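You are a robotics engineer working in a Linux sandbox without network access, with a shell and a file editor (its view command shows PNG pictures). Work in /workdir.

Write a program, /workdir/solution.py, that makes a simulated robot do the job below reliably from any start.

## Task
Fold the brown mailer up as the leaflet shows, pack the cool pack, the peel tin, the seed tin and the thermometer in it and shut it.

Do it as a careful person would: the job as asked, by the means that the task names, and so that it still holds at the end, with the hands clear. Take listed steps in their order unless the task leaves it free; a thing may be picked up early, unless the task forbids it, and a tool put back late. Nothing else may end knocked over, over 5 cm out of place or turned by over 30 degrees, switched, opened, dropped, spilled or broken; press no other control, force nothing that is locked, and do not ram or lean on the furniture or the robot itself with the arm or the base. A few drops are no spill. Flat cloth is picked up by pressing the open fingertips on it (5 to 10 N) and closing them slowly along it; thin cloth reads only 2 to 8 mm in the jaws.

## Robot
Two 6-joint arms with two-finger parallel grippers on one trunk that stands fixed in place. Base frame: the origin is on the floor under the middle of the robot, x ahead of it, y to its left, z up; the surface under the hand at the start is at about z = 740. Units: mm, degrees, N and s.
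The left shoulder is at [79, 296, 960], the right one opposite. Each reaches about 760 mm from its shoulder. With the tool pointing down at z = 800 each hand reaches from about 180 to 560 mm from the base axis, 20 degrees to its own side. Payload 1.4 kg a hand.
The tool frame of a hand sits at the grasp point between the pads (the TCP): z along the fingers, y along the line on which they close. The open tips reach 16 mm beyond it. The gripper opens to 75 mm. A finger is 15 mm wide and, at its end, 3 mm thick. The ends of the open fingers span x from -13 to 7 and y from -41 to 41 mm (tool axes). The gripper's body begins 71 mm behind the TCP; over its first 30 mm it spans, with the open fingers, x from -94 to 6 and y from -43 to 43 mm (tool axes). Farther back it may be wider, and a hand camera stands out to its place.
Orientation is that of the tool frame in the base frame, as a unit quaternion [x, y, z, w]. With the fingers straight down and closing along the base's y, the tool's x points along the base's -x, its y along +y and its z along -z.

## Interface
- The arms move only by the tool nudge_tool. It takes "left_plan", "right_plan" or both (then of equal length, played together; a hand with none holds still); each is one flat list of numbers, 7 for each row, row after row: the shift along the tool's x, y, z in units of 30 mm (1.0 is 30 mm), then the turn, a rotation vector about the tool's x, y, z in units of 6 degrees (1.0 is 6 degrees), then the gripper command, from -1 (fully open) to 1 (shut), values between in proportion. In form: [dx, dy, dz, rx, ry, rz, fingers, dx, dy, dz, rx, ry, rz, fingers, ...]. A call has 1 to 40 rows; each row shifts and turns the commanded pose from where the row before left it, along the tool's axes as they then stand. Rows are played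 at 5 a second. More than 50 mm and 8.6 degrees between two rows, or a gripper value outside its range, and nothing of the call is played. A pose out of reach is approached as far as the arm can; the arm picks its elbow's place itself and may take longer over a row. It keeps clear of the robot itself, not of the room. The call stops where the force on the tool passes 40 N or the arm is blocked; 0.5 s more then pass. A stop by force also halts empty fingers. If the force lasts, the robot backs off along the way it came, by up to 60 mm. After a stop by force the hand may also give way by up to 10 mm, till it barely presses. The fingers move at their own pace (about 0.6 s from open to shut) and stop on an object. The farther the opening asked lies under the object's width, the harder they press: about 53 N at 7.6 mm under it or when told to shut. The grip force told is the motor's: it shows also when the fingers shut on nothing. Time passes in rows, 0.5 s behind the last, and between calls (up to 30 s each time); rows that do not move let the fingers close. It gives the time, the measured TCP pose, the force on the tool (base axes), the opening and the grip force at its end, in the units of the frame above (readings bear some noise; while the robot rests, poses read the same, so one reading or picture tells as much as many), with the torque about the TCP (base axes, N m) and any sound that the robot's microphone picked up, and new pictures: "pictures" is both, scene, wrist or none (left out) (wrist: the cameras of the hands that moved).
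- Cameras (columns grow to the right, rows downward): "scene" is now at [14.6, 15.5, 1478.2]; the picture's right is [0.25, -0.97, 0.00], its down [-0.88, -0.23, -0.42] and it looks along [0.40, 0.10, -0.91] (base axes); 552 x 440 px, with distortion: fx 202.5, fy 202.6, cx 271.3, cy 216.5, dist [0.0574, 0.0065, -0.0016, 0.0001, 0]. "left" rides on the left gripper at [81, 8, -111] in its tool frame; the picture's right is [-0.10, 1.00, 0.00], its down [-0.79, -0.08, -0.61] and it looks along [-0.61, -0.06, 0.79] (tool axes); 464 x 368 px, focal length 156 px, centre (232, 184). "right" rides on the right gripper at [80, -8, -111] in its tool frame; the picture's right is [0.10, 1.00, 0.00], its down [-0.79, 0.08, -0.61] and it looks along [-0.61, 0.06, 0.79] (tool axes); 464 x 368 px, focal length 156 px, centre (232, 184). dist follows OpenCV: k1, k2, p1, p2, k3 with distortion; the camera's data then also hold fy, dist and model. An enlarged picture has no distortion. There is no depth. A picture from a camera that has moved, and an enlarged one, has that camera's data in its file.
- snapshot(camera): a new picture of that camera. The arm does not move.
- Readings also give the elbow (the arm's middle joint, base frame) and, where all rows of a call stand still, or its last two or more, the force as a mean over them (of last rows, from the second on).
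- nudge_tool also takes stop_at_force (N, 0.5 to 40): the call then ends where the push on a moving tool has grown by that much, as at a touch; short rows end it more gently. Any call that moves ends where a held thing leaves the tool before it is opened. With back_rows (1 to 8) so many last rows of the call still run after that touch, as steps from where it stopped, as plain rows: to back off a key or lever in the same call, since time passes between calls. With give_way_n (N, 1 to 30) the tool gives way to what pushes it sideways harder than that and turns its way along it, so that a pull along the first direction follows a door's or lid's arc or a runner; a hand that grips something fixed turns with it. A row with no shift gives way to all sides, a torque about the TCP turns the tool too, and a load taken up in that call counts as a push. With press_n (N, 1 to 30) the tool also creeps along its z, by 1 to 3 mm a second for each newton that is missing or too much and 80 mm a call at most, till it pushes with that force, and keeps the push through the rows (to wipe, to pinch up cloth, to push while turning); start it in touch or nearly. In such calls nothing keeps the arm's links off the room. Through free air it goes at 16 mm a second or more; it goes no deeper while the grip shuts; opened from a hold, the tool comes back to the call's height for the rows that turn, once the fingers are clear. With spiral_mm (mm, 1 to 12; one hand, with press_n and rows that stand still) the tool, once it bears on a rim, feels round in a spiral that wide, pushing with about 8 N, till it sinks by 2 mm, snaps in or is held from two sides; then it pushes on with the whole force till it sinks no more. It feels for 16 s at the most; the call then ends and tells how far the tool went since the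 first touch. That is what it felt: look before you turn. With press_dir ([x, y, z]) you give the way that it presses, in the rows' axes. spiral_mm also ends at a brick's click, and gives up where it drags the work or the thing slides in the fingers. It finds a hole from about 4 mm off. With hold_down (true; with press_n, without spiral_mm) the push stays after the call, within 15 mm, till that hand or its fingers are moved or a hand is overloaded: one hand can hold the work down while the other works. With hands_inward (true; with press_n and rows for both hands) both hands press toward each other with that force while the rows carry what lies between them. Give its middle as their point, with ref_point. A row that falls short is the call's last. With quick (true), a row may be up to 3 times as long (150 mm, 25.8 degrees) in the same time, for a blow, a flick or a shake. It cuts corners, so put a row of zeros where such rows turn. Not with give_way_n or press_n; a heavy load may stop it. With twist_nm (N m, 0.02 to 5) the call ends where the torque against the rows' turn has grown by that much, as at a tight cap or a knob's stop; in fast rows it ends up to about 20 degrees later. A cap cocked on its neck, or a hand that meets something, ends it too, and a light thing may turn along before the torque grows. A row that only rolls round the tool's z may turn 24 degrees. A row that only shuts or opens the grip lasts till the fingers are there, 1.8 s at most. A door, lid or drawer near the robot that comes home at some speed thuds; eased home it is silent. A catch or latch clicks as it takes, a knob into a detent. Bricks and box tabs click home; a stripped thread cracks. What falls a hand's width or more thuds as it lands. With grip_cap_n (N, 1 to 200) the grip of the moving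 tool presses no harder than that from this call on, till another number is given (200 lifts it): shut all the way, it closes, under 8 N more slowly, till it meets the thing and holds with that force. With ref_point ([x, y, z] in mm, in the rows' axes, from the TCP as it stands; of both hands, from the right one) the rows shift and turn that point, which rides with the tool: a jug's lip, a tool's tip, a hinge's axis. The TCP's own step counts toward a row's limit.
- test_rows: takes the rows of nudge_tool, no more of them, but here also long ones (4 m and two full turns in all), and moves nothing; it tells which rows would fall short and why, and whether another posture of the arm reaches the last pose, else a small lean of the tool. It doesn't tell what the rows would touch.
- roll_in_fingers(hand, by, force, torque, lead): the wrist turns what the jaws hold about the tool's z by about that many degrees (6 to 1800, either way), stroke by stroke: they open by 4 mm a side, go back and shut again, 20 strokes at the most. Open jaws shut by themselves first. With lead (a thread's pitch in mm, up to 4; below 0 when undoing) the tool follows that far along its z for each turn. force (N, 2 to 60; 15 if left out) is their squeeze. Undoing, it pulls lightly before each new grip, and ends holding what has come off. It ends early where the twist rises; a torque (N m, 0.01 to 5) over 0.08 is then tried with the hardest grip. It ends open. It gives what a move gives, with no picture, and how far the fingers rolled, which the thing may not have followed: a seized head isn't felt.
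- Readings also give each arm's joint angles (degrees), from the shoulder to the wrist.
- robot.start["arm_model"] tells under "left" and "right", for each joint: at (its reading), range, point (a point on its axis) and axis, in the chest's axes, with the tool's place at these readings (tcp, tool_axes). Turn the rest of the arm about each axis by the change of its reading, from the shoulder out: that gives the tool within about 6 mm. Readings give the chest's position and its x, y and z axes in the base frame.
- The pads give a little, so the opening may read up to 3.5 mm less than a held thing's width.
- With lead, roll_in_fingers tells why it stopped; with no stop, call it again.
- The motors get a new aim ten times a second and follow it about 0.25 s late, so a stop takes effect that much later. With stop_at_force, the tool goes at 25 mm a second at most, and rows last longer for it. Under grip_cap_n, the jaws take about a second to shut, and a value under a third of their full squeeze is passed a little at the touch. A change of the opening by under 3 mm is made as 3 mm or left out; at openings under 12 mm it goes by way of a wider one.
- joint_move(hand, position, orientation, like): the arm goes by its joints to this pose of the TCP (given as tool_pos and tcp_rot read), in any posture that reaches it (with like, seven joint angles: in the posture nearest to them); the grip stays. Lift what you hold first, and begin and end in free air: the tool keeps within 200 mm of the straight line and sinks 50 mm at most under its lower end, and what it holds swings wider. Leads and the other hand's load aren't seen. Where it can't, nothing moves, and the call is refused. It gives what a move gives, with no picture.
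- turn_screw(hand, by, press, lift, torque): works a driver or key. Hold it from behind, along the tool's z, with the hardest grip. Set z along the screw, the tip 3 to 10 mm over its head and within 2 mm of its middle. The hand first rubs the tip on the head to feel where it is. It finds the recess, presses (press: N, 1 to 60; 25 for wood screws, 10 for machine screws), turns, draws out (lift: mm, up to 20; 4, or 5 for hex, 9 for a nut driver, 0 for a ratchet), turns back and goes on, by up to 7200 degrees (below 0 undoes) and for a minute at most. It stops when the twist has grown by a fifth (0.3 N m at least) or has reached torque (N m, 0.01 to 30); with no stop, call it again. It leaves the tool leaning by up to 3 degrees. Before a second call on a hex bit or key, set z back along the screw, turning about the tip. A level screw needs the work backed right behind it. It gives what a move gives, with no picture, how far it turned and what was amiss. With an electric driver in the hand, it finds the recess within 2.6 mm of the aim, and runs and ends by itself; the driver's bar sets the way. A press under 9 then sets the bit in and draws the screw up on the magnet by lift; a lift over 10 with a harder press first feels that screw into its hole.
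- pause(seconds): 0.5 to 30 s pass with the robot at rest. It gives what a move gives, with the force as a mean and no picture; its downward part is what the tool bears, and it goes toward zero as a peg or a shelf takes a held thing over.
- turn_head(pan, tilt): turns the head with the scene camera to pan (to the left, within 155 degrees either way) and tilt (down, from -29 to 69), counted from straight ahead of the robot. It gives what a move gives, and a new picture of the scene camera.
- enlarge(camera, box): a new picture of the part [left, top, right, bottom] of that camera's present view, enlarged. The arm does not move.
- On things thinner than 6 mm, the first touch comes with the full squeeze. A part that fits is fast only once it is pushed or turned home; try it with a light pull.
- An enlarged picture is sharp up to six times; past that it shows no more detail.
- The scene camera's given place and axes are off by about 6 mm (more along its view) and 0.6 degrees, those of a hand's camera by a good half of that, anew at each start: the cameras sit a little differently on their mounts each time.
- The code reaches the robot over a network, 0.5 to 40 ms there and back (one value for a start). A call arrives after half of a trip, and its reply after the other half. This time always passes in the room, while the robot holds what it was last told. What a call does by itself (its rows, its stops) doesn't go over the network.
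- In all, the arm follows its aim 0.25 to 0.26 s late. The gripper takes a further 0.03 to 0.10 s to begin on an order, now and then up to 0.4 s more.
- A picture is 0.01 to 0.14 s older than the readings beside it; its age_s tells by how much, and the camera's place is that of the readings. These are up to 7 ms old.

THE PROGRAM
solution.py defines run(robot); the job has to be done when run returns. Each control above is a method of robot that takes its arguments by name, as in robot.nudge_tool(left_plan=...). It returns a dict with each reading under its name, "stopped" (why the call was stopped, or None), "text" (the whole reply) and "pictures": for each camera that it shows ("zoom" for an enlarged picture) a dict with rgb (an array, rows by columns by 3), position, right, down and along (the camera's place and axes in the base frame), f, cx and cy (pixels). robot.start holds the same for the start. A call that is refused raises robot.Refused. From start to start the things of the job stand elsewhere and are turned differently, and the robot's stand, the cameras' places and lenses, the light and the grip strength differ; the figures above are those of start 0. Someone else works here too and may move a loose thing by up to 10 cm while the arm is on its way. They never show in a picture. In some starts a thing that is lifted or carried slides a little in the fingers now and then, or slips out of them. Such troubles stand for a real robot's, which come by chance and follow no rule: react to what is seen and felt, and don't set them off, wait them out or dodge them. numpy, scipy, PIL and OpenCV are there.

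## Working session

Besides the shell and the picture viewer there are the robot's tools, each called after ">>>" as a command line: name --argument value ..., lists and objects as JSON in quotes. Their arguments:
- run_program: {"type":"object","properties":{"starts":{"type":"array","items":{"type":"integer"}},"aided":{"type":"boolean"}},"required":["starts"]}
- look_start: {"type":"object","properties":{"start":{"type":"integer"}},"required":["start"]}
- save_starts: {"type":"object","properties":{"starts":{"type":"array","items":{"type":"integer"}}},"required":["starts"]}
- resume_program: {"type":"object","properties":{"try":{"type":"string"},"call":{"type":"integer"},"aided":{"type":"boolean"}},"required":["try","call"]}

Start 0 reads:
time: 0.0
left_tool_pos: [322.4, 230.0, 952.2]
left_tcp_rot: [0.004, 1.0, -0.001, 0.004]
left_contact_force: [-0.4, 0.9, 0.1]
left_ft_torque: [-0.03, -0.02, -0.02]
left_grip_width: 74.9
left_finger_force: 0.2
left_joint angles: [12.9, 9.1, 0.0, 100.9, 69.6, 90.0, 12.4]
left_elbow: [120.0, 286.0, 1221.0]
right_tool_pos: [326.9, -73.1, 953.0]
right_tcp_rot: [-0.004, 1.0, 0.001, 0.003]
right_contact_force: [-0.7, -0.5, -0.5]
right_ft_torque: [0.01, 0.0, -0.01]
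right_grip_width: 74.9
right_finger_force: 0.0
right_joint angles: [36.2, 25.0, 0.0, 80.0, 74.6, 90.1, 35.7]
right_elbow: [166.0, -222.1, 1199.1]
chest position: [-0.1, -0.2, 959.8]
chest axes: [[1.0, 0.0, 0.0], [0.0, 1.0, 0.0], [0.0, 0.0, 1.0]]
head pan, tilt: [14.4, 65.5]
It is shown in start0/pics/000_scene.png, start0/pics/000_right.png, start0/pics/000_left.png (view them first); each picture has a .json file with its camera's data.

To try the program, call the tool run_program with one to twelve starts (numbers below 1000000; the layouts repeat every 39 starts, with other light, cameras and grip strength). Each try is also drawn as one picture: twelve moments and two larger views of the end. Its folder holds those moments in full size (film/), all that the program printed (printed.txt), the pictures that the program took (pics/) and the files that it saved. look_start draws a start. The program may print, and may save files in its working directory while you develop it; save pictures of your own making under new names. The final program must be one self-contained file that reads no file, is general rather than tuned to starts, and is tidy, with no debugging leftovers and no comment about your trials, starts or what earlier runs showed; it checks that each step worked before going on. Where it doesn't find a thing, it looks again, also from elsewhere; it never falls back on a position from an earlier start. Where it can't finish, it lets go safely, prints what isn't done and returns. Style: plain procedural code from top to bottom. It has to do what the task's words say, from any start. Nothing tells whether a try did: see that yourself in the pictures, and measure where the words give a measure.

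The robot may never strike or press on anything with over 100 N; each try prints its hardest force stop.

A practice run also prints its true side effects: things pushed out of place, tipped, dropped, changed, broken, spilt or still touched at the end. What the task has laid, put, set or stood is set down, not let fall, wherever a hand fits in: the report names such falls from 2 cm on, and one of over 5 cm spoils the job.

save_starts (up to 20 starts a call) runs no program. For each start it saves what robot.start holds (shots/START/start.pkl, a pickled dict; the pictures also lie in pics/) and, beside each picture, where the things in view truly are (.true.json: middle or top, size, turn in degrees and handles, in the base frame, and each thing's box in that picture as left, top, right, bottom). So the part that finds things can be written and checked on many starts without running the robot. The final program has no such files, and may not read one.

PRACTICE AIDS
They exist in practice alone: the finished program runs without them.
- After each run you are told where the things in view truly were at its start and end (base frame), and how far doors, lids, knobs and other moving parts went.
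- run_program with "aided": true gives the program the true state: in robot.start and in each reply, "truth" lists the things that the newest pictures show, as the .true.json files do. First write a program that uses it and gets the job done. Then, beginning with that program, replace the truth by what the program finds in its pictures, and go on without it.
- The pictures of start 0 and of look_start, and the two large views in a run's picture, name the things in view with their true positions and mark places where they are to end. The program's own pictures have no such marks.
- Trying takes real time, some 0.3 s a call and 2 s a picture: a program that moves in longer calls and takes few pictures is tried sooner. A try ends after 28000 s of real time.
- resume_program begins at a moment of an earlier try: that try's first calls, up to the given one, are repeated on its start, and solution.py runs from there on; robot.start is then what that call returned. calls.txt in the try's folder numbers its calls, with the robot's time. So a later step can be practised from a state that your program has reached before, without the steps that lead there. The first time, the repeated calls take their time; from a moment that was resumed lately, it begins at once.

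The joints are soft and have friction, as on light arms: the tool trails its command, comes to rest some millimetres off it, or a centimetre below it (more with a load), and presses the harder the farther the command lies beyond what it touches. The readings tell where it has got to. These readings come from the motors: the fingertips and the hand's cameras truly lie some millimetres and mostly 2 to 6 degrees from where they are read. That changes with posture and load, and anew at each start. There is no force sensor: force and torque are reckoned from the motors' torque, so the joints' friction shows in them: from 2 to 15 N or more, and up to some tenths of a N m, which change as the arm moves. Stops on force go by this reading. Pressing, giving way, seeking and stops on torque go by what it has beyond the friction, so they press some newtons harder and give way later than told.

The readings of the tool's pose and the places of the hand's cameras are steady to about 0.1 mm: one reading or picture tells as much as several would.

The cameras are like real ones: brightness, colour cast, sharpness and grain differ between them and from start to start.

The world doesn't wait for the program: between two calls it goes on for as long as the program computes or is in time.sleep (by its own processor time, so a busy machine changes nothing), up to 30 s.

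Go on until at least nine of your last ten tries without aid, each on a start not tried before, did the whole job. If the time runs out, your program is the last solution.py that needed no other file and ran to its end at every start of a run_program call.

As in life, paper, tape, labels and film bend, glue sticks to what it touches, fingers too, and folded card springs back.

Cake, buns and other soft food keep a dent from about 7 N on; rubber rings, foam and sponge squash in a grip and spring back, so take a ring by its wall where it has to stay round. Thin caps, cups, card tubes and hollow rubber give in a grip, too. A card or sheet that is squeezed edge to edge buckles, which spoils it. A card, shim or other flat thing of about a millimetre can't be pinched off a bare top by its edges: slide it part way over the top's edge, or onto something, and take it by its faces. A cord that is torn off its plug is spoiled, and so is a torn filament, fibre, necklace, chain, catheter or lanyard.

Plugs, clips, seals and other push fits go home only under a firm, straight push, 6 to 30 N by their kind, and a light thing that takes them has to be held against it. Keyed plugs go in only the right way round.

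```bash
cd /workdir; ls -laR . | head -50; cat start0/pics/*.json; nproc; free -g
```

```text
.:
total 16
drwxr-xr-x  4 agent agent 4096 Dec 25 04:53 .
drwxr-xr-x 22 root  root  4096 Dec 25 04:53 ..
drwxr-xr-x  2 agent agent 4096 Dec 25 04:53 pics
drwxr-xr-x  3 agent agent 4096 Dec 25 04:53 start0

./pics:
total 8
drwxr-xr-x 2 agent agent 4096 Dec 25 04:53 .
drwxr-xr-x 4 agent agent 4096 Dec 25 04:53 ..

./start0:
total 12
drwxr-xr-x 3 agent agent 4096 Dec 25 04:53 .
drwxr-xr-x 4 agent agent 4096 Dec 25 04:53 ..
drwxr-xr-x 2 agent agent 4096 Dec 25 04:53 pics

./start0/pics:
total 768
drwxr-xr-x 2 agent agent   4096 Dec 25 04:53 .
drwxr-xr-x 3 agent agent   4096 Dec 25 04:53 ..
-rw-r--r-- 1 agent agent    198 Jan  1  1970 000_left.json
-rw-r--r-- 1 agent agent 216904 Jan  1  1970 000_left.png
-rw-r--r-- 1 agent agent    196 Jan  1  1970 000_right.json
-rw-r--r-- 1 agent agent 240419 Jan  1  1970 000_right.png
-rw-r--r-- 1 agent agent    272 Jan  1  1970 000_scene.json
-rw-r--r-- 1 agent agent 303440 Jan  1  1970 000_scene.png
{"position": [241.6, 238.2, 1063.1], "right": [0.1063, 0.9943, -0.0018], "down": [0.7827, -0.0826, 0.6168], "along": [0.6132, -0.0671, -0.7871], "f": 156.5, "cx": 232.0, "cy": 184.0, "age_s": 0.109}{"position": [245.0, -81.6, 1063.2], "right": [-0.1057, 0.9944, 0.0008], "down": [0.7833, 0.0827, 0.6162], "along": [0.6126, 0.0658, -0.7876], "f": 156.5, "cx": 232.0, "cy": 184.0, "age_s": 0.105}{"position": [14.6, 15.5, 1478.2], "right": [0.2481, -0.9687, 0.0], "down": [-0.8812, -0.2257, -0.4155], "along": [0.4025, 0.1031, -0.9096], "f": 202.5, "cx": 271.3, "cy": 216.5, "fy": 202.6, "dist": [0.0574, 0.0065, -0.0016, 0.0001, 0], "model": "radial", "age_s": 0.115}2
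               total        used        free      shared  buff/cache   available
Mem:               3           0           3           0           0           3
Swap:              0           0           0
```

View /workdir/start0/pics/000_scene.png

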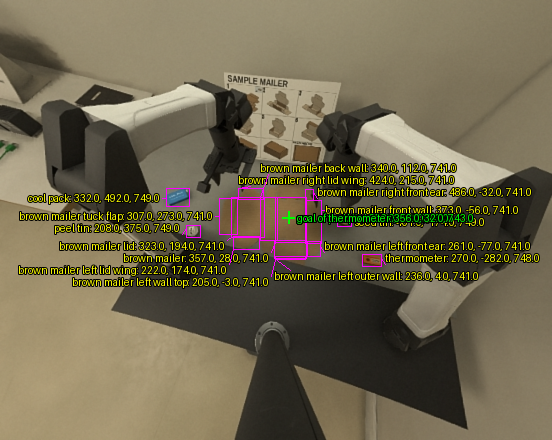

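View /workdir/start0/pics/000_right.png

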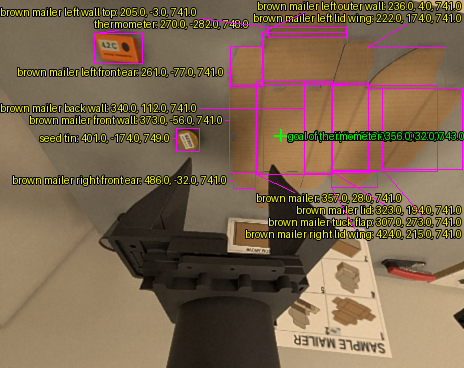

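View /workdir/start0/pics/000_left.png

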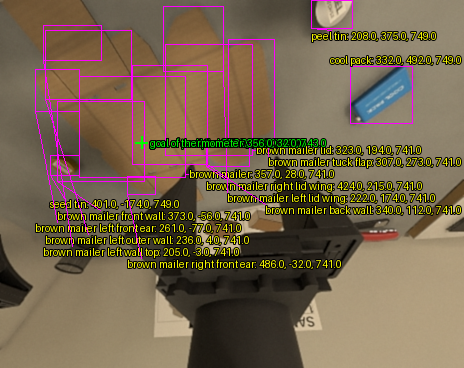

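>>> save_starts --starts '[0,1,2,3,4,5,6,7,8,9,10,11,12,13,14,15,16,17,18,19]'

```text
shots/0: start.pkl, pics/000_scene.true.json, pics/000_right.true.json, pics/000_left.true.json
shots/1: start.pkl, pics/000_scene.true.json, pics/000_right.true.json, pics/000_left.true.json
shots/2: start.pkl, pics/000_scene.true.json, pics/000_right.true.json, pics/000_left.true.json
shots/3: start.pkl, pics/000_scene.true.json, pics/000_right.true.json, pics/000_left.true.json
shots/4: start.pkl, pics/000_scene.true.json, pics/000_right.true.json, pics/000_left.true.json
shots/5: start.pkl, pics/000_scene.true.json, pics/000_right.true.json, pics/000_left.true.json
shots/6: start.pkl, pics/000_scene.true.json, pics/000_right.true.json, pics/000_left.true.json
shots/7: start.pkl, pics/000_scene.true.json, pics/000_right.true.json, pics/000_left.true.json
shots/8: start.pkl, pics/000_scene.true.json, pics/000_right.true.json, pics/000_left.true.json
shots/9: start.pkl, pics/000_scene.true.json, pics/000_right.true.json, pics/000_left.true.json
shots/10: start.pkl, pics/000_scene.true.json, pics/000_right.true.json, pics/000_left.true.json
shots/11: start.pkl, pics/000_scene.true.json, pics/000_right.true.json, pics/000_left.true.json
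shots/12: start.pkl, pics/000_scene.true.json, pics/000_right.true.json, pics/000_left.true.json
shots/13: start.pkl, pics/000_scene.true.json, pics/000_right.true.json, pics/000_left.true.json
shots/14: start.pkl, pics/000_scene.true.json, pics/000_right.true.json, pics/000_left.true.json
shots/15: start.pkl, pics/000_scene.true.json, pics/000_right.true.json, pics/000_left.true.json
shots/16: start.pkl, pics/000_scene.true.json, pics/000_right.true.json, pics/000_left.true.json
shots/17: start.pkl, pics/000_scene.true.json, pics/000_right.true.json, pics/000_left.true.json
shots/18: start.pkl, pics/000_scene.true.json, pics/000_right.true.json, pics/000_left.true.json
shots/19: start.pkl, pics/000_scene.true.json, pics/000_right.true.json, pics/000_left.true.json
```

```bash
cd /workdir; ls -R . | head -60; python3 --version; python3 -c "import cv2,scipy,numpy;print(cv2.__version__,scipy.__version__,numpy.__version__)"; pip list 2>/dev/null
```

```text
.:
pics
shots
start0

./pics:

./shots:
0
1
10
11
12
13
14
15
16
17
18
19
2
3
4
5
6
7
8
9

./shots/0:
pics
start.pkl

./shots/0/pics:
000_left.json
000_left.png
000_left.true.json
000_right.json
000_right.png
000_right.true.json
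000_scene.json
000_scene.png
000_scene.true.json

./shots/1:
pics
start.pkl

./shots/1/pics:
000_left.json
000_left.png
000_left.true.json
000_right.json
000_right.png
000_right.true.json
000_scene.json
000_scene.png
000_scene.true.json

./shots/10:
Python 3.13.15
4.12.0 1.16.1 2.3.5
```

```bash
cd /workdir; cat shots/0/pics/000_scene.true.json; echo; python3 -c "
import pickle
d=pickle.load(open('shots/0/start.pkl','rb'))
for k,v in d.items():
    if k=='pictures':
        for c,p in v.items(): print(c,{a:(b if a!='rgb' else b.shape) for a,b in p.items()})
    else: print(k,repr(v))
"
```

```text
{"time_s": 0.0, "things": [{"name": "brown mailer", "centre": [357.0, 28.0, 741.0], "size": [186.0, 113.0, 3.0], "yaw": 11.0, "tilt": 0, "foot_top_z": [740.0, 743.0], "box": [275, 197, 306, 242]}, {"name": "cool pack", "centre": [332.0, 492.0, 749.0], "size": [84.0, 50.0, 18.0], "yaw": -48.0, "tilt": 0, "foot_top_z": [740.0, 758.0], "box": [166, 188, 189, 206]}, {"name": "brown mailer inside", "top": [356.0, 32.0, 743.0], "size": [142.0, 86.0], "yaw": 11.0}, {"name": "peel tin", "centre": [208.0, 375.0, 749.0], "size": [46.0, 46.0, 18.0], "yaw": 32.0, "tilt": 0, "foot_top_z": [740.0, 758.0], "box": [186, 225, 200, 237]}, {"name": "seed tin", "centre": [401.0, -174.0, 749.0], "size": [46.0, 46.0, 18.0], "yaw": 23.0, "tilt": 0, "foot_top_z": [740.0, 758.0], "box": [337, 216, 351, 226]}, {"name": "thermometer", "centre": [270.0, -282.0, 748.0], "size": [60.0, 32.0, 16.0], "yaw": 95.0, "tilt": 0, "foot_top_z": [740.0, 756.0], "box": [362, 254, 381, 266]}, {"name": "brown mailer lid", "centre": [323.0, 194.0, 741.0], "moves": "turns", "axis": [0.98, 0.2, 0.0], "pivot": [334.0, 140.0, 741.0], "now": -0.0, "shut_open": [90.0, 0.0], "box": [231, 197, 264, 237]}, {"name": "brown mailer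 front wall", "centre": [373.0, -56.0, 741.0], "moves": "turns", "axis": [-0.98, -0.2, 0.0], "pivot": [368.0, -27.0, 741.0], "now": 0.0, "shut_open": [90.0, 0.0], "box": [305, 200, 321, 243]}, {"name": "brown mailer tuck flap", "centre": [307.0, 273.0, 741.0], "handles": [[304.0, 290.0, 741.0]], "moves": "turns", "axis": [0.98, 0.2, 0.0], "pivot": [312.0, 248.0, 741.0], "now": -0.0, "shut_open": [90.0, 0.0], "box": [219, 198, 237, 234]}, {"name": "brown mailer left front ear", "centre": [261.0, -77.0, 741.0], "handles": [[241.0, -77.0, 741.0]], "moves": "turns", "axis": [-0.2, 0.98, 0.0], "pivot": [286.0, -74.0, 741.0], "now": -0.0, "shut_open": [90.0, 0.0], "box": [307, 241, 320, 256]}, {"name": "brown mailer right lid wing", "centre": [424.0, 215.0, 741.0], "handles": [[441.0, 231.0, 741.0]], "moves": "turns", "axis": [0.2, -0.98, 0.0], "pivot": [404.0, 209.0, 741.0], "now": 0.0, "shut_open": [90.0, 0.0], "box": [238, 188, 263, 199]}, {"name": "brown mailer left lid wing", "centre": [222.0, 174.0, 741.0], "handles": [[200.0, 182.0, 741.0]], "moves": "turns", "axis": [-0.2, 0.98, 0.0], "pivot": [243.0, 176.0, 741.0], "now": 0.0, "shut_open": [90.0, 0.0], "box": [233, 236, 259, 249]}, {"name": "brown mailer back wall", "centre": [340.0, 112.0, 741.0], "moves": "turns", "axis": [0.98, 0.2, 0.0], "pivot": [345.0, 83.0, 741.0], "now": -0.0, "shut_open": [90.0, 0.0], "box": [260, 197, 277, 240]}, {"name": "brown mailer left outer wall", "centre": [236.0, 4.0, 741.0], "moves": "turns", "axis": [-0.2, 0.98, 0.0], "pivot": [265.0, 9.0, 741.0], "now": -0.0, "shut_open": [90.0, 0.0], "box": [274, 240, 306, 258]}, {"name": "brown mailer left wall top", "centre": [205.0, -3.0, 741.0], "moves": "turns", "axis": [-0.2, 0.98, 0.0], "pivot": [208.0, -2.0, 741.0], "now": -0.0, "shut_open":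 [90.0, 0.0], "box": [275, 256, 305, 259]}, {"name": "brown mailer right front ear", "centre": [486.0, -32.0, 741.0], "handles": [[504.0, -24.0, 741.0]], "moves": "turns", "axis": [0.2, -0.98, 0.0], "pivot": [462.0, -39.0, 741.0], "now": -0.0, "shut_open": [90.0, 0.0], "box": [305, 189, 313, 200]}]}
stopped None
text 'time: 0.0\nleft_tool_pos: [322.4, 230.0, 952.2]\nleft_tcp_rot: [0.004, 1.0, -0.001, 0.004]\nleft_contact_force: [-0.4, 0.9, 0.1]\nleft_ft_torque: [-0.03, -0.02, -0.02]\nleft_grip_width: 74.9\nleft_finger_force: 0.2\nleft_joint angles: [12.9, 9.1, 0.0, 100.9, 69.6, 90.0, 12.4]\nleft_elbow: [120.0, 286.0, 1221.0]\nright_tool_pos: [326.9, -73.1, 953.0]\nright_tcp_rot: [-0.004, 1.0, 0.001, 0.003]\nright_contact_force: [-0.7, -0.5, -0.5]\nright_ft_torque: [0.01, 0.0, -0.01]\nright_grip_width: 74.9\nright_finger_force: 0.0\nright_joint angles: [36.2, 25.0, 0.0, 80.0, 74.6, 90.1, 35.7]\nright_elbow: [166.0, -222.1, 1199.1]\nchest position: [-0.1, -0.2, 959.8]\nchest axes: [[1.0, 0.0, 0.0], [0.0, 1.0, 0.0], [0.0, 0.0, 1.0]]\nhead pan, tilt: [14.4, 65.5]'
time 0.0
left_tool_pos [322.4, 230.0, 952.2]
left_tcp_rot [0.004, 1.0, -0.001, 0.004]
left_contact_force [-0.4, 0.9, 0.1]
left_ft_torque [-0.03, -0.02, -0.02]
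left_grip_width 74.9
left_finger_force 0.2
left_joint angles [12.9, 9.1, 0.0, 100.9, 69.6, 90.0, 12.4]
left_elbow [120.0, 286.0, 1221.0]
right_tool_pos [326.9, -73.1, 953.0]
right_tcp_rot [-0.004, 1.0, 0.001, 0.003]
right_contact_force [-0.7, -0.5, -0.5]
right_ft_torque [0.01, 0.0, -0.01]
right_grip_width 74.9
right_finger_force 0.0
right_joint angles [36.2, 25.0, 0.0, 80.0, 74.6, 90.1, 35.7]
right_elbow [166.0, -222.1, 1199.1]
chest position [-0.1, -0.2, 959.8]
chest axes [[1.0, 0.0, 0.0], [0.0, 1.0, 0.0], [0.0, 0.0, 1.0]]
head pan, tilt [14.4, 65.5]
scene {'position': array([  14.6,   15.5, 1478.2]), 'right': array([ 0.2481, -0.9687,  0.    ]), 'down': array([-0.8812, -0.2257, -0.4155]), 'along': array([ 0.4025,  0.1031, -0.9096]), 'f': 202.5, 'cx': 271.3, 'cy': 216.5, 'fy': 202.6, 'dist': array([ 0.0574,  0.0065, -0.0016,  0.0001,  0.    ]), 'model': 'radial', 'age_s': 0.115, 'rgb': (440, 552, 3)}
right {'position': array([ 245. ,  -81.6, 1063.2]), 'right': array([-1.057e-01,  9.944e-01,  8.000e-04]), 'down': array([0.7833, 0.0827, 0.6162]), 'along': array([ 0.6126,  0.0658, -0.7876]), 'f': 156.5, 'cx': 232.0, 'cy': 184.0, 'age_s': 0.105, 'rgb': (368, 464, 3)}
left {'position': array([ 241.6,  238.2, 1063.1]), 'right': array([ 0.1063,  0.9943, -0.0018]), 'down': array([ 0.7827, -0.0826,  0.6168]), 'along': array([ 0.6132, -0.0671, -0.7871]), 'f': 156.5, 'cx': 232.0, 'cy': 184.0, 'age_s': 0.109, 'rgb': (368, 464, 3)}
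arm_model {'left': {'at': [12.9, 9.13, 0.0, 100.92, 69.55, 89.99, 12.44], 'range': [[-148.0, 173.0], [-88.0, 118.0], [0.0, 0.0], [2.0, 175.0], [-88.0, 88.0], [2.0, 178.0], [-118.0, 118.0]], 'point': [[60.0, 300.0, -40.9], [79.5, 295.5, 0.0], [79.5, 295.5, 0.0], [120.3, 286.2, 260.7], [364.7, 230.2, 233.0], [403.7, 221.2, 159.3], [365.5, 230.0, 123.7]], 'axis': [[0.0, 0.0, -1.0], [0.2233, 0.9747, 0.0], [0.0, 0.0, 0.0], [0.2233, 0.9747, 0.0], [0.2233, 0.9747, 0.0], [0.9747, -0.2233, 0.0069], [-0.0067, 0.0017, 1.0]], 'slides': [False, False, False, False, False, False, False], 'tcp': [322.4, 230.1, -7.6], 'tool_axes': [[-0.9999, 0.0081, -0.0067], [0.0081, 1.0, -0.0017], [0.0067, -0.0017, -1.0]]}, 'right': {'at': [36.22, 25.0, 0.0, 80.04, 74.61, 90.09, 35.72], 'range': [[-148.0, 173.0], [-88.0, 118.0], [0.0, 0.0], [2.0, 175.0], [-88.0, 88.0], [2.0, 178.0], [-118.0, 118.0]], 'point': [[60.0, -300.0, -40.9], [76.1, -288.2, 0.0], [76.1, -288.2, 0.0], [166.1, -222.2, 239.3], [369.6, -73.2, 233.6], [401.8, -49.6, 159.8], [370.2, -72.9, 124.3]], 'axis': [[0.0, 0.0, 1.0], [-0.5909, 0.8068, 0.0], [0.0, 0.0, 0.0], [-0.5909, 0.8068, 0.0], [-0.5909, 0.8068, 0.0], [-0.8067, -0.5909, -0.0061], [0.0059, 0.0023, -1.0]], 'slides': [False, False, False, False, False, False, False], 'tcp': [326.9, -73.0, -6.9], 'tool_axes': [[-0.9999, -0.0086, -0.0059], [-0.0086, 1.0, 0.0022], [0.0059, 0.0023, -1.0]]}}
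```

>>> save_starts --starts '[20,21,22,23,24,25,26,27,28,29,30,31,32,33,34,35,36,37,38]'

```text
shots/20: start.pkl, pics/000_scene.true.json, pics/000_right.true.json, pics/000_left.true.json
shots/21: start.pkl, pics/000_scene.true.json, pics/000_right.true.json, pics/000_left.true.json
shots/22: start.pkl, pics/000_scene.true.json, pics/000_right.true.json, pics/000_left.true.json
shots/23: start.pkl, pics/000_scene.true.json, pics/000_right.true.json, pics/000_left.true.json
shots/24: start.pkl, pics/000_scene.true.json, pics/000_right.true.json, pics/000_left.true.json
shots/25: start.pkl, pics/000_scene.true.json, pics/000_right.true.json, pics/000_left.true.json
shots/26: start.pkl, pics/000_scene.true.json, pics/000_right.true.json, pics/000_left.true.json
shots/27: start.pkl, pics/000_scene.true.json, pics/000_right.true.json, pics/000_left.true.json
shots/28: start.pkl, pics/000_scene.true.json, pics/000_right.true.json, pics/000_left.true.json
shots/29: start.pkl, pics/000_scene.true.json, pics/000_right.true.json, pics/000_left.true.json
shots/30: start.pkl, pics/000_scene.true.json, pics/000_right.true.json, pics/000_left.true.json
shots/31: start.pkl, pics/000_scene.true.json, pics/000_right.true.json, pics/000_left.true.json
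shots/32: start.pkl, pics/000_scene.true.json, pics/000_right.true.json, pics/000_left.true.json
shots/33: start.pkl, pics/000_scene.true.json, pics/000_right.true.json, pics/000_left.true.json
shots/34: start.pkl, pics/000_scene.true.json, pics/000_right.true.json, pics/000_left.true.json
shots/35: start.pkl, pics/000_scene.true.json, pics/000_right.true.json, pics/000_left.true.json
shots/36: start.pkl, pics/000_scene.true.json, pics/000_right.true.json, pics/000_left.true.json
shots/37: start.pkl, pics/000_scene.true.json, pics/000_right.true.json, pics/000_left.true.json
shots/38: start.pkl, pics/000_scene.true.json, pics/000_right.true.json, pics/000_left.true.json
```

```bash
cd /workdir; cat > /tmp/ov.py <<'E'
import json,glob,pickle
for s in range(39):
    th={}
    for c in ['scene','left','right']:
        for t in json.load(open(f'shots/{s}/pics/000_{c}.true.json'))['things']:
            th[t['name']]=t
    d=pickle.load(open(f'shots/{s}/start.pkl','rb'))
    print(s,d['head pan, tilt'],d['left_tool_pos'],d['right_tool_pos'])
    for n,t in th.items():
        if 'size' in t: print('    ',n,t.get('centre',t.get('top')),t['size'],t['yaw'])
E
python3 /tmp/ov.py; cat shots/0/pics/000_right.true.json | tr '{' '\n'
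```

```text
0 [14.4, 65.5] [322.4, 230.0, 952.2] [326.9, -73.1, 953.0]
     brown mailer [357.0, 28.0, 741.0] [186.0, 113.0, 3.0] 11.0
     cool pack [332.0, 492.0, 749.0] [84.0, 50.0, 18.0] -48.0
     brown mailer inside [356.0, 32.0, 743.0] [142.0, 86.0] 11.0
     peel tin [208.0, 375.0, 749.0] [46.0, 46.0, 18.0] 32.0
     seed tin [401.0, -174.0, 749.0] [46.0, 46.0, 18.0] 23.0
     thermometer [270.0, -282.0, 748.0] [60.0, 32.0, 16.0] 95.0
1 [-4.8, 61.2] [323.9, 82.4, 952.2] [275.0, -190.2, 1025.3]
     brown mailer [390.0, -48.0, 741.0] [186.0, 113.0, 3.0] -52.0
     cool pack [490.0, 278.0, 749.0] [84.0, 50.0, 18.0] 16.0
     brown mailer inside [394.0, -46.0, 743.0] [142.0, 86.0] -52.0
     peel tin [502.0, 183.0, 749.0] [46.0, 46.0, 18.0] 3.0
     seed tin [532.0, -306.0, 749.0] [46.0, 46.0, 18.0] 165.0
     thermometer [502.0, -469.0, 748.0] [60.0, 32.0, 16.0] -46.0
2 [19.6, 65.0] [315.5, 241.1, 986.7] [272.1, -22.6, 952.4]
     brown mailer [289.0, 105.0, 741.0] [186.0, 113.0, 3.0] -89.0
     cool pack [296.0, 544.0, 749.0] [84.0, 50.0, 18.0] -171.0
     brown mailer inside [293.0, 105.0, 743.0] [142.0, 86.0] -89.0
     peel tin [369.0, 396.0, 749.0] [46.0, 46.0, 18.0] 24.0
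     seed tin [478.0, -274.0, 749.0] [46.0, 46.0, 18.0] -139.0
     thermometer [326.0, -201.0, 748.0] [60.0, 32.0, 16.0] -145.0
3 [10.9, 61.8] [273.0, 195.9, 1027.4] [272.7, -18.5, 978.8]
     brown mailer [369.0, 131.0, 741.0] [186.0, 113.0, 3.0] -139.0
     cool pack [322.0, 329.0, 749.0] [84.0, 50.0, 18.0] 21.0
     brown mailer inside [372.0, 128.0, 743.0] [142.0, 86.0] -139.0
     peel tin [518.0, 477.0, 749.0] [46.0, 46.0, 18.0] -140.0
     seed tin [311.0, -168.0, 749.0] [46.0, 46.0, 18.0] 141.0
     thermometer [443.0, -298.0, 748.0] [60.0, 32.0, 16.0] -117.0
4 [4.8, 61.5] [259.1, 87.9, 1010.7] [358.2, -167.4, 952.1]
     brown mailer [431.0, 1.0, 741.0] [186.0, 113.0, 3.0] -85.0
     cool pack [492.0, 276.0, 749.0] [84.0, 50.0, 18.0] -145.0
     brown mailer inside [435.0, 2.0, 743.0] [142.0, 86.0] -85.0
     peel tin [355.0, 319.0, 749.0] [46.0, 46.0, 18.0] 54.0
     seed tin [363.0, -256.0, 749.0] [46.0, 46.0, 18.0] -62.0
     thermometer [531.0, -282.0, 748.0] [60.0, 32.0, 16.0] 32.0
5 [-4.4, 65.0] [326.2, 73.4, 952.8] [292.6, -161.2, 1005.2]
     brown mailer [394.0, -56.0, 741.0] [186.0, 113.0, 3.0] 81.0
     cool pack [452.0, 309.0, 749.0] [84.0, 50.0, 18.0] -163.0
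     brown mailer inside [390.0, -56.0, 743.0] [142.0, 86.0] 81.0
     peel tin [300.0, 157.0, 749.0] [46.0, 46.0, 18.0] -113.0
     seed tin [288.0, -334.0, 749.0] [46.0, 46.0, 18.0] -133.0
     thermometer [402.0, -337.0, 748.0] [60.0, 32.0, 16.0] -171.0
6 [17.7, 60.7] [320.8, 281.6, 952.6] [273.6, -16.6, 952.8]
     brown mailer [391.0, 145.0, 741.0] [186.0, 113.0, 3.0] 96.0
     cool pack [575.0, 318.0, 749.0] [84.0, 50.0, 18.0] 32.0
     brown mailer inside [387.0, 145.0, 743.0] [142.0, 86.0] 96.0
     peel tin [382.0, 452.0, 749.0] [46.0, 46.0, 18.0] 134.0
     seed tin [307.0, -107.0, 749.0] [46.0, 46.0, 18.0] 5.0
     thermometer [576.0, -106.0, 748.0] [60.0, 32.0, 16.0] 179.0
7 [4.0, 46.5] [254.4, 469.1, 981.8] [336.5, -514.7, 953.8]
     brown mailer [514.0, 7.0, 741.0] [186.0, 113.0, 3.0] 87.0
     cool pack [534.0, 297.0, 749.0] [84.0, 50.0, 18.0] -153.0
     brown mailer inside [510.0, 7.0, 743.0] [142.0, 86.0] 87.0
     peel tin [692.0, 280.0, 749.0] [46.0, 46.0, 18.0] -113.0
     seed tin [407.0, -214.0, 749.0] [46.0, 46.0, 18.0] 155.0
     thermometer [629.0, -244.0, 748.0] [60.0, 32.0, 16.0] -121.0
8 [-1.9, 62.6] [320.2, 101.6, 978.3] [353.4, -232.9, 952.7]
     brown mailer [372.0, -44.0, 741.0] [186.0, 113.0, 3.0] 53.0
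     cool pack [285.0, 324.0, 749.0] [84.0, 50.0, 18.0] 97.0
     brown mailer inside [369.0, -41.0, 743.0] [142.0, 86.0] 53.0
     peel tin [517.0, 221.0, 749.0] [46.0, 46.0, 18.0] 35.0
     seed tin [269.0, -396.0, 749.0] [46.0, 46.0, 18.0] 84.0
     thermometer [405.0, -303.0, 748.0] [60.0, 32.0, 16.0] -54.0
9 [-17.8, 63.5] [312.1, 119.8, 953.1] [345.8, -194.3, 975.1]
     brown mailer [407.0, 2.0, 741.0] [186.0, 113.0, 3.0] -135.0
     cool pack [350.0, 171.0, 749.0] [84.0, 50.0, 18.0] 14.0
     brown mailer inside [410.0, -1.0, 743.0] [142.0, 86.0] -135.0
     peel tin [471.0, 295.0, 749.0] [46.0, 46.0, 18.0] 148.0
     seed tin [491.0, -374.0, 749.0] [46.0, 46.0, 18.0] -12.0
     thermometer [368.0, -455.0, 748.0] [60.0, 32.0, 16.0] -128.0
10 [4.2, 59.2] [200.1, 517.8, 982.1] [271.3, -46.0, 951.5]
     brown mailer [456.0, 132.0, 741.0] [186.0, 113.0, 3.0] -85.0
     cool pack [624.0, 457.0, 749.0] [84.0, 50.0, 18.0] 40.0
     brown mailer inside [460.0, 132.0, 743.0] [142.0, 86.0] -85.0
     peel tin [532.0, 439.0, 749.0] [46.0, 46.0, 18.0] -73.0
     seed tin [359.0, -145.0, 749.0] [46.0, 46.0, 18.0] -173.0
     thermometer [375.0, -67.0, 748.0] [60.0, 32.0, 16.0] 44.0
11 [5.7, 60.9] [284.6, 178.5, 1019.1] [312.9, -120.6, 995.0]
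     brown mailer [382.0, 4.0, 741.0] [186.0, 113.0, 3.0] -70.0
     cool pack [315.0, 329.0, 749.0] [84.0, 50.0, 18.0] -150.0
     brown mailer inside [385.0, 6.0, 743.0] [142.0, 86.0] -70.0
     peel tin [612.0, 290.0, 749.0] [46.0, 46.0, 18.0] -12.0
     seed tin [579.0, -187.0, 749.0] [46.0, 46.0, 18.0] 126.0
     thermometer [280.0, -202.0, 748.0] [60.0, 32.0, 16.0] 164.0
12 [13.3, 59.0] [342.6, 199.8, 951.8] [327.6, -70.1, 952.1]
     brown mailer [412.0, 41.0, 741.0] [186.0, 113.0, 3.0] -83.0
     cool pack [376.0, 435.0, 749.0] [84.0, 50.0, 18.0] 27.0
     brown mailer inside [416.0, 41.0, 743.0] [142.0, 86.0] -83.0
     peel tin [421.0, 339.0, 749.0] [46.0, 46.0, 18.0] -118.0
     seed tin [645.0, -131.0, 749.0] [46.0, 46.0, 18.0] -58.0
     thermometer [468.0, -254.0, 748.0] [60.0, 32.0, 16.0] 27.0
13 [-8.0, 46.4] [342.0, 505.6, 952.2] [351.8, -179.2, 952.0]
     brown mailer [472.0, -59.0, 741.0] [186.0, 113.0, 3.0] -77.0
     cool pack [552.0, 259.0, 749.0] [84.0, 50.0, 18.0] -160.0
     brown mailer inside [476.0, -58.0, 743.0] [142.0, 86.0] -77.0
     peel tin [692.0, 362.0, 749.0] [46.0, 46.0, 18.0] -152.0
     seed tin [466.0, -368.0, 749.0] [46.0, 46.0, 18.0] 3.0
     thermometer [380.0, -319.0, 748.0] [60.0, 32.0, 16.0] 174.0
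14 [-6.3, 47.9] [357.2, 478.3, 950.4] [324.3, -225.6, 952.7]
     brown mailer [485.0, -81.0, 741.0] [186.0, 113.0, 3.0] 143.0
     cool pack [591.0, 151.0, 749.0] [84.0, 50.0, 18.0] 30.0
     brown mailer inside [482.0, -84.0, 743.0] [142.0, 86.0] 143.0
     peel tin [426.0, 287.0, 749.0] [46.0, 46.0, 18.0] 79.0
     seed tin [353.0, -461.0, 749.0] [46.0, 46.0, 18.0] -169.0
     thermometer [672.0, -282.0, 748.0] [60.0, 32.0, 16.0] 36.0
15 [7.0, 60.7] [342.7, 199.6, 952.9] [270.0, -47.6, 992.7]
     brown mailer [456.0, 115.0, 741.0] [186.0, 113.0, 3.0] 116.0
     cool pack [410.0, 356.0, 749.0] [84.0, 50.0, 18.0] -10.0
     brown mailer inside [452.0, 113.0, 743.0] [142.0, 86.0] 116.0
     peel tin [275.0, 334.0, 749.0] [46.0, 46.0, 18.0] -105.0
     seed tin [351.0, -181.0, 749.0] [46.0, 46.0, 18.0] 133.0
     thermometer [508.0, -223.0, 748.0] [60.0, 32.0, 16.0] -115.0
16 [11.8, 66.4] [316.8, 238.0, 985.5] [268.1, -57.9, 977.2]
     brown mailer [311.0, 61.0, 741.0] [186.0, 113.0, 3.0] -8.0
     cool pack [257.0, 406.0, 749.0] [84.0, 50.0, 18.0] 79.0
     brown mailer inside [312.0, 65.0, 743.0] [142.0, 86.0] -8.0
     peel tin [391.0, 410.0, 749.0] [46.0, 46.0, 18.0] 61.0
     seed tin [265.0, -301.0, 749.0] [46.0, 46.0, 18.0] -75.0
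     thermometer [327.0, -138.0, 748.0] [60.0, 32.0, 16.0] -161.0
17 [1.0, 60.2] [260.0, 81.9, 1020.5] [354.2, -174.7, 953.0]
     brown mailer [403.0, 22.0, 741.0] [186.0, 113.0, 3.0] -63.0
     cool pack [422.0, 327.0, 749.0] [84.0, 50.0, 18.0] -160.0
     brown mailer inside [406.0, 24.0, 743.0] [142.0, 86.0] -63.0
     peel tin [566.0, 306.0, 749.0] [46.0, 46.0, 18.0] 51.0
     seed tin [600.0, -388.0, 749.0] [46.0, 46.0, 18.0] -100.0
     thermometer [510.0, -399.0, 748.0] [60.0, 32.0, 16.0] 86.0
18 [-0.4, 54.1] [243.3, 482.3, 1001.1] [275.6, -438.2, 1015.8]
     brown mailer [321.0, 62.0, 741.0] [186.0, 113.0, 3.0] -103.0
     cool pack [561.0, 279.0, 749.0] [84.0, 50.0, 18.0] -116.0
     brown mailer inside [325.0, 61.0, 743.0] [142.0, 86.0] -103.0
     peel tin [525.0, 392.0, 749.0] [46.0, 46.0, 18.0] 106.0
     seed tin [528.0, -186.0, 749.0] [46.0, 46.0, 18.0] -19.0
     thermometer [569.0, -335.0, 748.0] [60.0, 32.0, 16.0] -129.0
19 [-14.8, 63.5] [273.0, 30.6, 951.9] [335.1, -209.5, 951.4]
     brown mailer [387.0, -90.0, 741.0] [186.0, 113.0, 3.0] -86.0
     cool pack [481.0, 183.0, 749.0] [84.0, 50.0, 18.0] 70.0
     brown mailer inside [391.0, -90.0, 743.0] [142.0, 86.0] -86.0
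     peel tin [263.0, 197.0, 749.0] [46.0, 46.0, 18.0] -123.0
     seed tin [561.0, -302.0, 749.0] [46.0, 46.0, 18.0] 132.0
     thermometer [310.0, -372.0, 748.0] [60.0, 32.0, 16.0] 103.0
20 [3.0, 62.7] [307.7, 130.1, 952.9] [314.2, -114.2, 953.2]
     brown mailer [356.0, 3.0, 741.0] [186.0, 113.0, 3.0] 16.0
     cool pack [250.0, 310.0, 749.0] [84.0, 50.0, 18.0] 170.0
     brown mailer inside [355.0, 6.0, 743.0] [142.0, 86.0] 16.0
     peel tin [576.0, 310.0, 749.0] [46.0, 46.0, 18.0] 18.0
     seed tin [506.0, -219.0, 749.0] [46.0, 46.0, 18.0] 147.0
     thermometer [245.0, -253.0, 748.0] [60.0, 32.0, 16.0] 177.0
21 [4.1, 60.5] [299.5, 153.5, 977.9] [357.3, -168.9, 953.1]
     brown mailer [389.0, -7.0, 741.0] [186.0, 113.0, 3.0] 41.0
     cool pack [386.0, 360.0, 749.0] [84.0, 50.0, 18.0] -120.0
     brown mailer inside [387.0, -4.0, 743.0] [142.0, 86.0] 41.0
     peel tin [610.0, 251.0, 749.0] [46.0, 46.0, 18.0] 120.0
     seed tin [529.0, -241.0, 749.0] [46.0, 46.0, 18.0] 27.0
     thermometer [424.0, -229.0, 748.0] [60.0, 32.0, 16.0] -109.0
22 [14.4, 66.7] [272.0, 579.3, 952.3] [322.5, -91.1, 952.1]
     brown mailer [491.0, 126.0, 741.0] [186.0, 113.0, 3.0] -117.0
     cool pack [465.0, 388.0, 749.0] [84.0, 50.0, 18.0] -63.0
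     brown mailer inside [494.0, 124.0, 743.0] [142.0, 86.0] -117.0
     peel tin [591.0, 403.0, 749.0] [46.0, 46.0, 18.0] -72.0
     seed tin [416.0, -138.0, 749.0] [46.0, 46.0, 18.0] 22.0
     thermometer [488.0, -252.0, 748.0] [60.0, 32.0, 16.0] -174.0
23 [-6.9, 66.3] [314.2, 114.3, 953.2] [294.6, -157.8, 987.1]
     brown mailer [303.0, -31.0, 741.0] [186.0, 113.0, 3.0] -142.0
     cool pack [293.0, 180.0, 749.0] [84.0, 50.0, 18.0] -122.0
     brown mailer inside [306.0, -34.0, 743.0] [142.0, 86.0] -142.0
     peel tin [359.0, 291.0, 749.0] [46.0, 46.0, 18.0] 53.0
     seed tin [426.0, -335.0, 749.0] [46.0, 46.0, 18.0] -100.0
     thermometer [231.0, -273.0, 748.0] [60.0, 32.0, 16.0] 95.0
24 [12.6, 56.2] [249.4, 469.8, 1009.5] [266.8, -447.0, 991.8]
     brown mailer [415.0, -8.0, 741.0] [186.0, 113.0, 3.0] -72.0
     cool pack [483.0, 480.0, 749.0] [84.0, 50.0, 18.0] -146.0
     brown mailer inside [419.0, -6.0, 743.0] [142.0, 86.0] -72.0
     peel tin [507.0, 230.0, 749.0] [46.0, 46.0, 18.0] -20.0
     seed tin [605.0, -152.0, 749.0] [46.0, 46.0, 18.0] -138.0
     thermometer [508.0, -346.0, 748.0] [60.0, 32.0, 16.0] -20.0
25 [-1.3, 54.8] [225.8, 495.6, 1025.5] [319.6, -98.7, 953.3]
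     brown mailer [487.0, 157.0, 741.0] [186.0, 113.0, 3.0] -152.0
     cool pack [490.0, 368.0, 749.0] [84.0, 50.0, 18.0] -148.0
     brown mailer inside [489.0, 154.0, 743.0] [142.0, 86.0] -152.0
     peel tin [598.0, 354.0, 749.0] [46.0, 46.0, 18.0] -67.0
     seed tin [360.0, -350.0, 749.0] [46.0, 46.0, 18.0] -57.0
     thermometer [488.0, -176.0, 748.0] [60.0, 32.0, 16.0] -2.0
26 [-5.5, 65.5] [274.1, 20.4, 987.1] [286.2, -172.3, 990.6]
     brown mailer [354.0, -91.0, 741.0] [186.0, 113.0, 3.0] -46.0
     cool pack [291.0, 179.0, 749.0] [84.0, 50.0, 18.0] 57.0
     brown mailer inside [357.0, -88.0, 743.0] [142.0, 86.0] -46.0
     peel tin [429.0, 261.0, 749.0] [46.0, 46.0, 18.0] 60.0
     seed tin [343.0, -442.0, 749.0] [46.0, 46.0, 18.0] 144.0
     thermometer [440.0, -349.0, 748.0] [60.0, 32.0, 16.0] -170.0
27 [-10.3, 68.4] [272.2, 39.3, 988.3] [350.2, -272.5, 977.7]
     brown mailer [307.0, -89.0, 741.0] [186.0, 113.0, 3.0] -35.0
     cool pack [240.0, 256.0, 749.0] [84.0, 50.0, 18.0] -97.0
     brown mailer inside [310.0, -86.0, 743.0] [142.0, 86.0] -35.0
     peel tin [356.0, 267.0, 749.0] [46.0, 46.0, 18.0] -145.0
     seed tin [256.0, -311.0, 749.0] [46.0, 46.0, 18.0] 71.0
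     thermometer [210.0, -443.0, 748.0] [60.0, 32.0, 16.0] -19.0
28 [32.2, 52.7] [209.0, 620.8, 952.7] [310.5, -364.4, 952.0]
     brown mailer [454.0, 211.0, 741.0] [186.0, 113.0, 3.0] -134.0
     cool pack [378.0, 405.0, 749.0] [84.0, 50.0, 18.0] -114.0
     brown mailer inside [457.0, 208.0, 743.0] [142.0, 86.0] -134.0
     peel tin [513.0, 496.0, 749.0] [46.0, 46.0, 18.0] -71.0
     seed tin [366.0, -46.0, 749.0] [46.0, 46.0, 18.0] -147.0
     thermometer [474.0, -64.0, 748.0] [60.0, 32.0, 16.0] -52.0
29 [-10.2, 60.5] [316.8, 105.8, 953.2] [336.6, -206.9, 952.6]
     brown mailer [418.0, -80.0, 741.0] [186.0, 113.0, 3.0] 139.0
     cool pack [527.0, 220.0, 749.0] [84.0, 50.0, 18.0] 33.0
     brown mailer inside [416.0, -83.0, 743.0] [142.0, 86.0] 139.0
     peel tin [355.0, 240.0, 749.0] [46.0, 46.0, 18.0] -21.0
     seed tin [326.0, -395.0, 749.0] [46.0, 46.0, 18.0] 30.0
     thermometer [524.0, -315.0, 748.0] [60.0, 32.0, 16.0] -76.0
30 [-9.7, 54.9] [309.3, 131.4, 992.5] [300.8, -145.1, 1022.4]
     brown mailer [423.0, -20.0, 741.0] [186.0, 113.0, 3.0] -35.0
     cool pack [512.0, 323.0, 749.0] [84.0, 50.0, 18.0] 55.0
     brown mailer inside [425.0, -16.0, 743.0] [142.0, 86.0] -35.0
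     peel tin [358.0, 248.0, 749.0] [46.0, 46.0, 18.0] -5.0
     seed tin [307.0, -290.0, 749.0] [46.0, 46.0, 18.0] -142.0
     thermometer [388.0, -308.0, 748.0] [60.0, 32.0, 16.0] -6.0
31 [4.0, 66.6] [248.7, 478.5, 1014.9] [326.1, -74.8, 953.1]
     brown mailer [426.0, -22.0, 741.0] [186.0, 113.0, 3.0] -2.0
     cool pack [598.0, 411.0, 749.0] [84.0, 50.0, 18.0] 89.0
     brown mailer inside [426.0, -18.0, 743.0] [142.0, 86.0] -2.0
     peel tin [435.0, 367.0, 749.0] [46.0, 46.0, 18.0] 122.0
     seed tin [339.0, -241.0, 749.0] [46.0, 46.0, 18.0] -48.0
     thermometer [527.0, -224.0, 748.0] [60.0, 32.0, 16.0] 45.0
32 [3.4, 61.8] [316.6, 108.4, 982.7] [263.5, -459.4, 972.5]
     brown mailer [450.0, -18.0, 741.0] [186.0, 113.0, 3.0] -80.0
     cool pack [328.0, 384.0, 749.0] [84.0, 50.0, 18.0] -143.0
     brown mailer inside [454.0, -17.0, 743.0] [142.0, 86.0] -80.0
     peel tin [466.0, 330.0, 749.0] [46.0, 46.0, 18.0] 134.0
     seed tin [547.0, -311.0, 749.0] [46.0, 46.0, 18.0] -77.0
     thermometer [367.0, -301.0, 748.0] [60.0, 32.0, 16.0] 116.0
33 [1.7, 63.3] [298.6, 154.2, 993.4] [317.1, -109.0, 951.8]
     brown mailer [364.0, 3.0, 741.0] [186.0, 113.0, 3.0] -61.0
     cool pack [349.0, 340.0, 749.0] [84.0, 50.0, 18.0] 132.0
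     brown mailer inside [368.0, 5.0, 743.0] [142.0, 86.0] -61.0
     peel tin [480.0, 272.0, 749.0] [46.0, 46.0, 18.0] 42.0
     seed tin [432.0, -391.0, 749.0] [46.0, 46.0, 18.0] -26.0
     thermometer [279.0, -261.0, 748.0] [60.0, 32.0, 16.0] -115.0
34 [-10.9, 67.1] [363.3, 158.9, 952.9] [360.7, -161.0, 953.1]
     brown mailer [318.0, -15.0, 741.0] [186.0, 113.0, 3.0] -111.0
     cool pack [283.0, 240.0, 749.0] [84.0, 50.0, 18.0] -22.0
     brown mailer inside [322.0, -17.0, 743.0] [142.0, 86.0] -111.0
     peel tin [424.0, 304.0, 749.0] [46.0, 46.0, 18.0] -179.0
     seed tin [316.0, -283.0, 749.0] [46.0, 46.0, 18.0] -93.0
     thermometer [381.0, -286.0, 748.0] [60.0, 32.0, 16.0] -93.0
35 [11.2, 61.0] [300.0, 147.7, 987.6] [257.5, -88.7, 1021.3]
     brown mailer [347.0, -10.0, 741.0] [186.0, 113.0, 3.0] -124.0
     cool pack [319.0, 382.0, 749.0] [84.0, 50.0, 18.0] 167.0
     brown mailer inside [350.0, -13.0, 743.0] [142.0, 86.0] -124.0
     peel tin [420.0, 293.0, 749.0] [46.0, 46.0, 18.0] 29.0
     seed tin [322.0, -259.0, 749.0] [46.0, 46.0, 18.0] 170.0
     thermometer [452.0, -304.0, 748.0] [60.0, 32.0, 16.0] -173.0
36 [9.6, 63.8] [309.2, 246.4, 952.5] [271.9, -35.3, 994.0]
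     brown mailer [339.0, 85.0, 741.0] [186.0, 113.0, 3.0] 132.0
     cool pack [418.0, 430.0, 749.0] [84.0, 50.0, 18.0] -39.0
     brown mailer inside [336.0, 83.0, 743.0] [142.0, 86.0] 132.0
     peel tin [375.0, 343.0, 749.0] [46.0, 46.0, 18.0] -175.0
     seed tin [435.0, -315.0, 749.0] [46.0, 46.0, 18.0] 71.0
     thermometer [432.0, -232.0, 748.0] [60.0, 32.0, 16.0] -71.0
37 [-23.5, 57.9] [294.8, 404.6, 950.9] [311.2, -247.1, 952.3]
     brown mailer [490.0, -124.0, 741.0] [186.0, 113.0, 3.0] -17.0
     cool pack [518.0, 209.0, 749.0] [84.0, 50.0, 18.0] 56.0
     brown mailer inside [491.0, -120.0, 743.0] [142.0, 86.0] -17.0
     peel tin [362.0, 112.0, 749.0] [46.0, 46.0, 18.0] -84.0
     seed tin [371.0, -349.0, 749.0] [46.0, 46.0, 18.0] 1.0
     thermometer [384.0, -435.0, 748.0] [60.0, 32.0, 16.0] -104.0
38 [6.0, 62.5] [264.6, 74.8, 976.0] [251.0, -108.8, 1018.2]
     brown mailer [507.0, -41.0, 741.0] [186.0, 113.0, 3.0] 55.0
     cool pack [339.0, 364.0, 749.0] [84.0, 50.0, 18.0] -30.0
     brown mailer inside [504.0, -39.0, 743.0] [142.0, 86.0] 55.0
     peel tin [334.0, 250.0, 749.0] [46.0, 46.0, 18.0] 141.0
     seed tin [286.0, -258.0, 749.0] [46.0, 46.0, 18.0] 128.0
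     thermometer [398.0, -351.0, 748.0] [60.0, 32.0, 16.0] 62.0

"time_s": 0.0, "things": [
"name": "brown mailer", "centre": [357.0, 28.0, 741.0], "size": [186.0, 113.0, 3.0], "yaw": 11.0, "tilt": 0, "foot_top_z": [740.0, 743.0], "box": [256, 81, 332, 174]}, 
"name": "cool pack", "centre": [332.0, 492.0, 749.0], "size": [84.0, 50.0, 18.0], "yaw": -48.0, "tilt": 0, "foot_top_z": [740.0, 758.0]}, 
"name": "brown mailer inside", "top": [356.0, 32.0, 743.0], "size": [142.0, 86.0], "yaw": 11.0}, 
"name": "peel tin", "centre": [208.0, 375.0, 749.0], "size": [46.0, 46.0, 18.0], "yaw": 32.0, "tilt": 0, "foot_top_z": [740.0, 758.0]}, 
"name": "seed tin", "centre": [401.0, -174.0, 749.0], "size": [46.0, 46.0, 18.0], "yaw": 23.0, "tilt": 0, "foot_top_z": [740.0, 758.0], "box": [176, 128, 199, 151]}, 
"name": "thermometer", "centre": [270.0, -282.0, 748.0], "size": [60.0, 32.0, 16.0], "yaw": 95.0, "tilt": 0, "foot_top_z": [740.0, 756.0], "box": [94, 33, 142, 63]}, 
"name": "brown mailer lid", "centre": [323.0, 194.0, 741.0], "moves": "turns", "axis": [0.98, 0.2, 0.0], "pivot": [334.0, 140.0, 741.0], "now": -0.0, "shut_open": [90.0, 0.0], "box": [331, 85, 437, 171]}, 
"name": "brown mailer front wall", "centre": [373.0, -56.0, 741.0], "moves": "turns", "axis": [-0.98, -0.2, 0.0], "pivot": [368.0, -27.0, 741.0], "now": 0.0, "shut_open": [90.0, 0.0], "box": [229, 85, 263, 172]}, 
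"name": "brown mailer tuck flap", "centre": [307.0, 273.0, 741.0], "handles": [[304.0, 290.0, 741.0]], "moves": "turns", "axis": [0.98, 0.2, 0.0], "pivot": [312.0, 248.0, 741.0], "now": -0.0, "shut_open": [90.0, 0.0], "box": [382, 88, 462, 169]}, 
"name": "brown mailer left front ear", "centre": [261.0, -77.0, 741.0], "handles": [[241.0, -77.0, 741.0]], "moves": "turns", "axis": [-0.2, 0.98, 0.0], "pivot": [286.0, -74.0, 741.0], "now": -0.0, "shut_open": [90.0, 0.0], "box": [230, 46, 263, 87]}, 
"name": "brown mailer right lid wing", "centre": [424.0, 215.0, 741.0], "handles": [[441.0, 231.0, 741.0]], "moves": "turns", "axis": [0.2, -0.98, 0.0], "pivot": [404.0, 209.0, 741.0], "now": 0.0, "shut_open": [90.0, 0.0], "box": [331, 170, 377, 187]}, 
"name": "brown mailer left lid wing", "centre": [222.0, 174.0, 741.0], "handles": [[200.0, 182.0, 741.0]], "moves": "turns", "axis": [-0.2, 0.98, 0.0], "pivot": [243.0, 176.0, 741.0], "now": 0.0, "shut_open": [90.0, 0.0], "box": [367, 47, 445, 88]}, 
"name": "brown mailer back wall", "centre": [340.0, 112.0, 741.0], "moves": "turns", "axis": [0.98, 0.2, 0.0], "pivot": [345.0, 83.0, 741.0], "now": -0.0, "shut_open": [90.0, 0.0], "box": [304, 82, 368, 173]}, 
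"name": "brown mailer left outer wall", "centre": [236.0, 4.0, 741.0], "moves": "turns", "axis": [-0.2, 0.98, 0.0], "pivot": [265.0, 9.0, 741.0], "now": -0.0, "shut_open": [90.0, 0.0], "box": [262, 32, 347, 84]}, 
"name": "brown mailer left wall top", "centre": [205.0, -3.0, 741.0], "moves": "turns", "axis": [-0.2, 0.98, 0.0], "pivot": [208.0, -2.0, 741.0], "now": -0.0, "shut_open": [90.0, 0.0], "box": [268, 27, 346, 37]}, 
"name": "brown mailer right front ear", "centre": [486.0, -32.0, 741.0], "handles": [[504.0, -24.0, 741.0]], "moves": "turns", "axis": [0.2, -0.98, 0.0], "pivot": [462.0, -39.0, 741.0], "now": -0.0, "shut_open": [90.0, 0.0], "box": [233, 172, 255, 188]}]}
```

```bash
cd /workdir; cat > solution.py <<'E'
def run(robot):
    r=robot.nudge_tool(left_plan=[0,1.5,0,0,0,0,-1]*5, right_plan=[0,-1.5,0,0,0,0,-1]*7+[] if False else [0,-1.6,0,0,0,0,-1]*5)
    print(r['text'])
    r=robot.turn_head(pan=10,tilt=55)
    print(r['text'])
    r=robot.enlarge(camera='scene',box=[210,80,350,220])
    r=robot.enlarge(camera='scene',box=[200,180,360,320])
    r=robot.enlarge(camera='scene',box=[220,110,290,170])
    r=robot.enlarge(camera='scene',box=[280,110,350,170])
    r=robot.enlarge(camera='scene',box=[220,160,290,220])
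    r=robot.enlarge(camera='scene',box=[280,160,350,220])
    print(r['text'])
E
```

```text
(no output)
```

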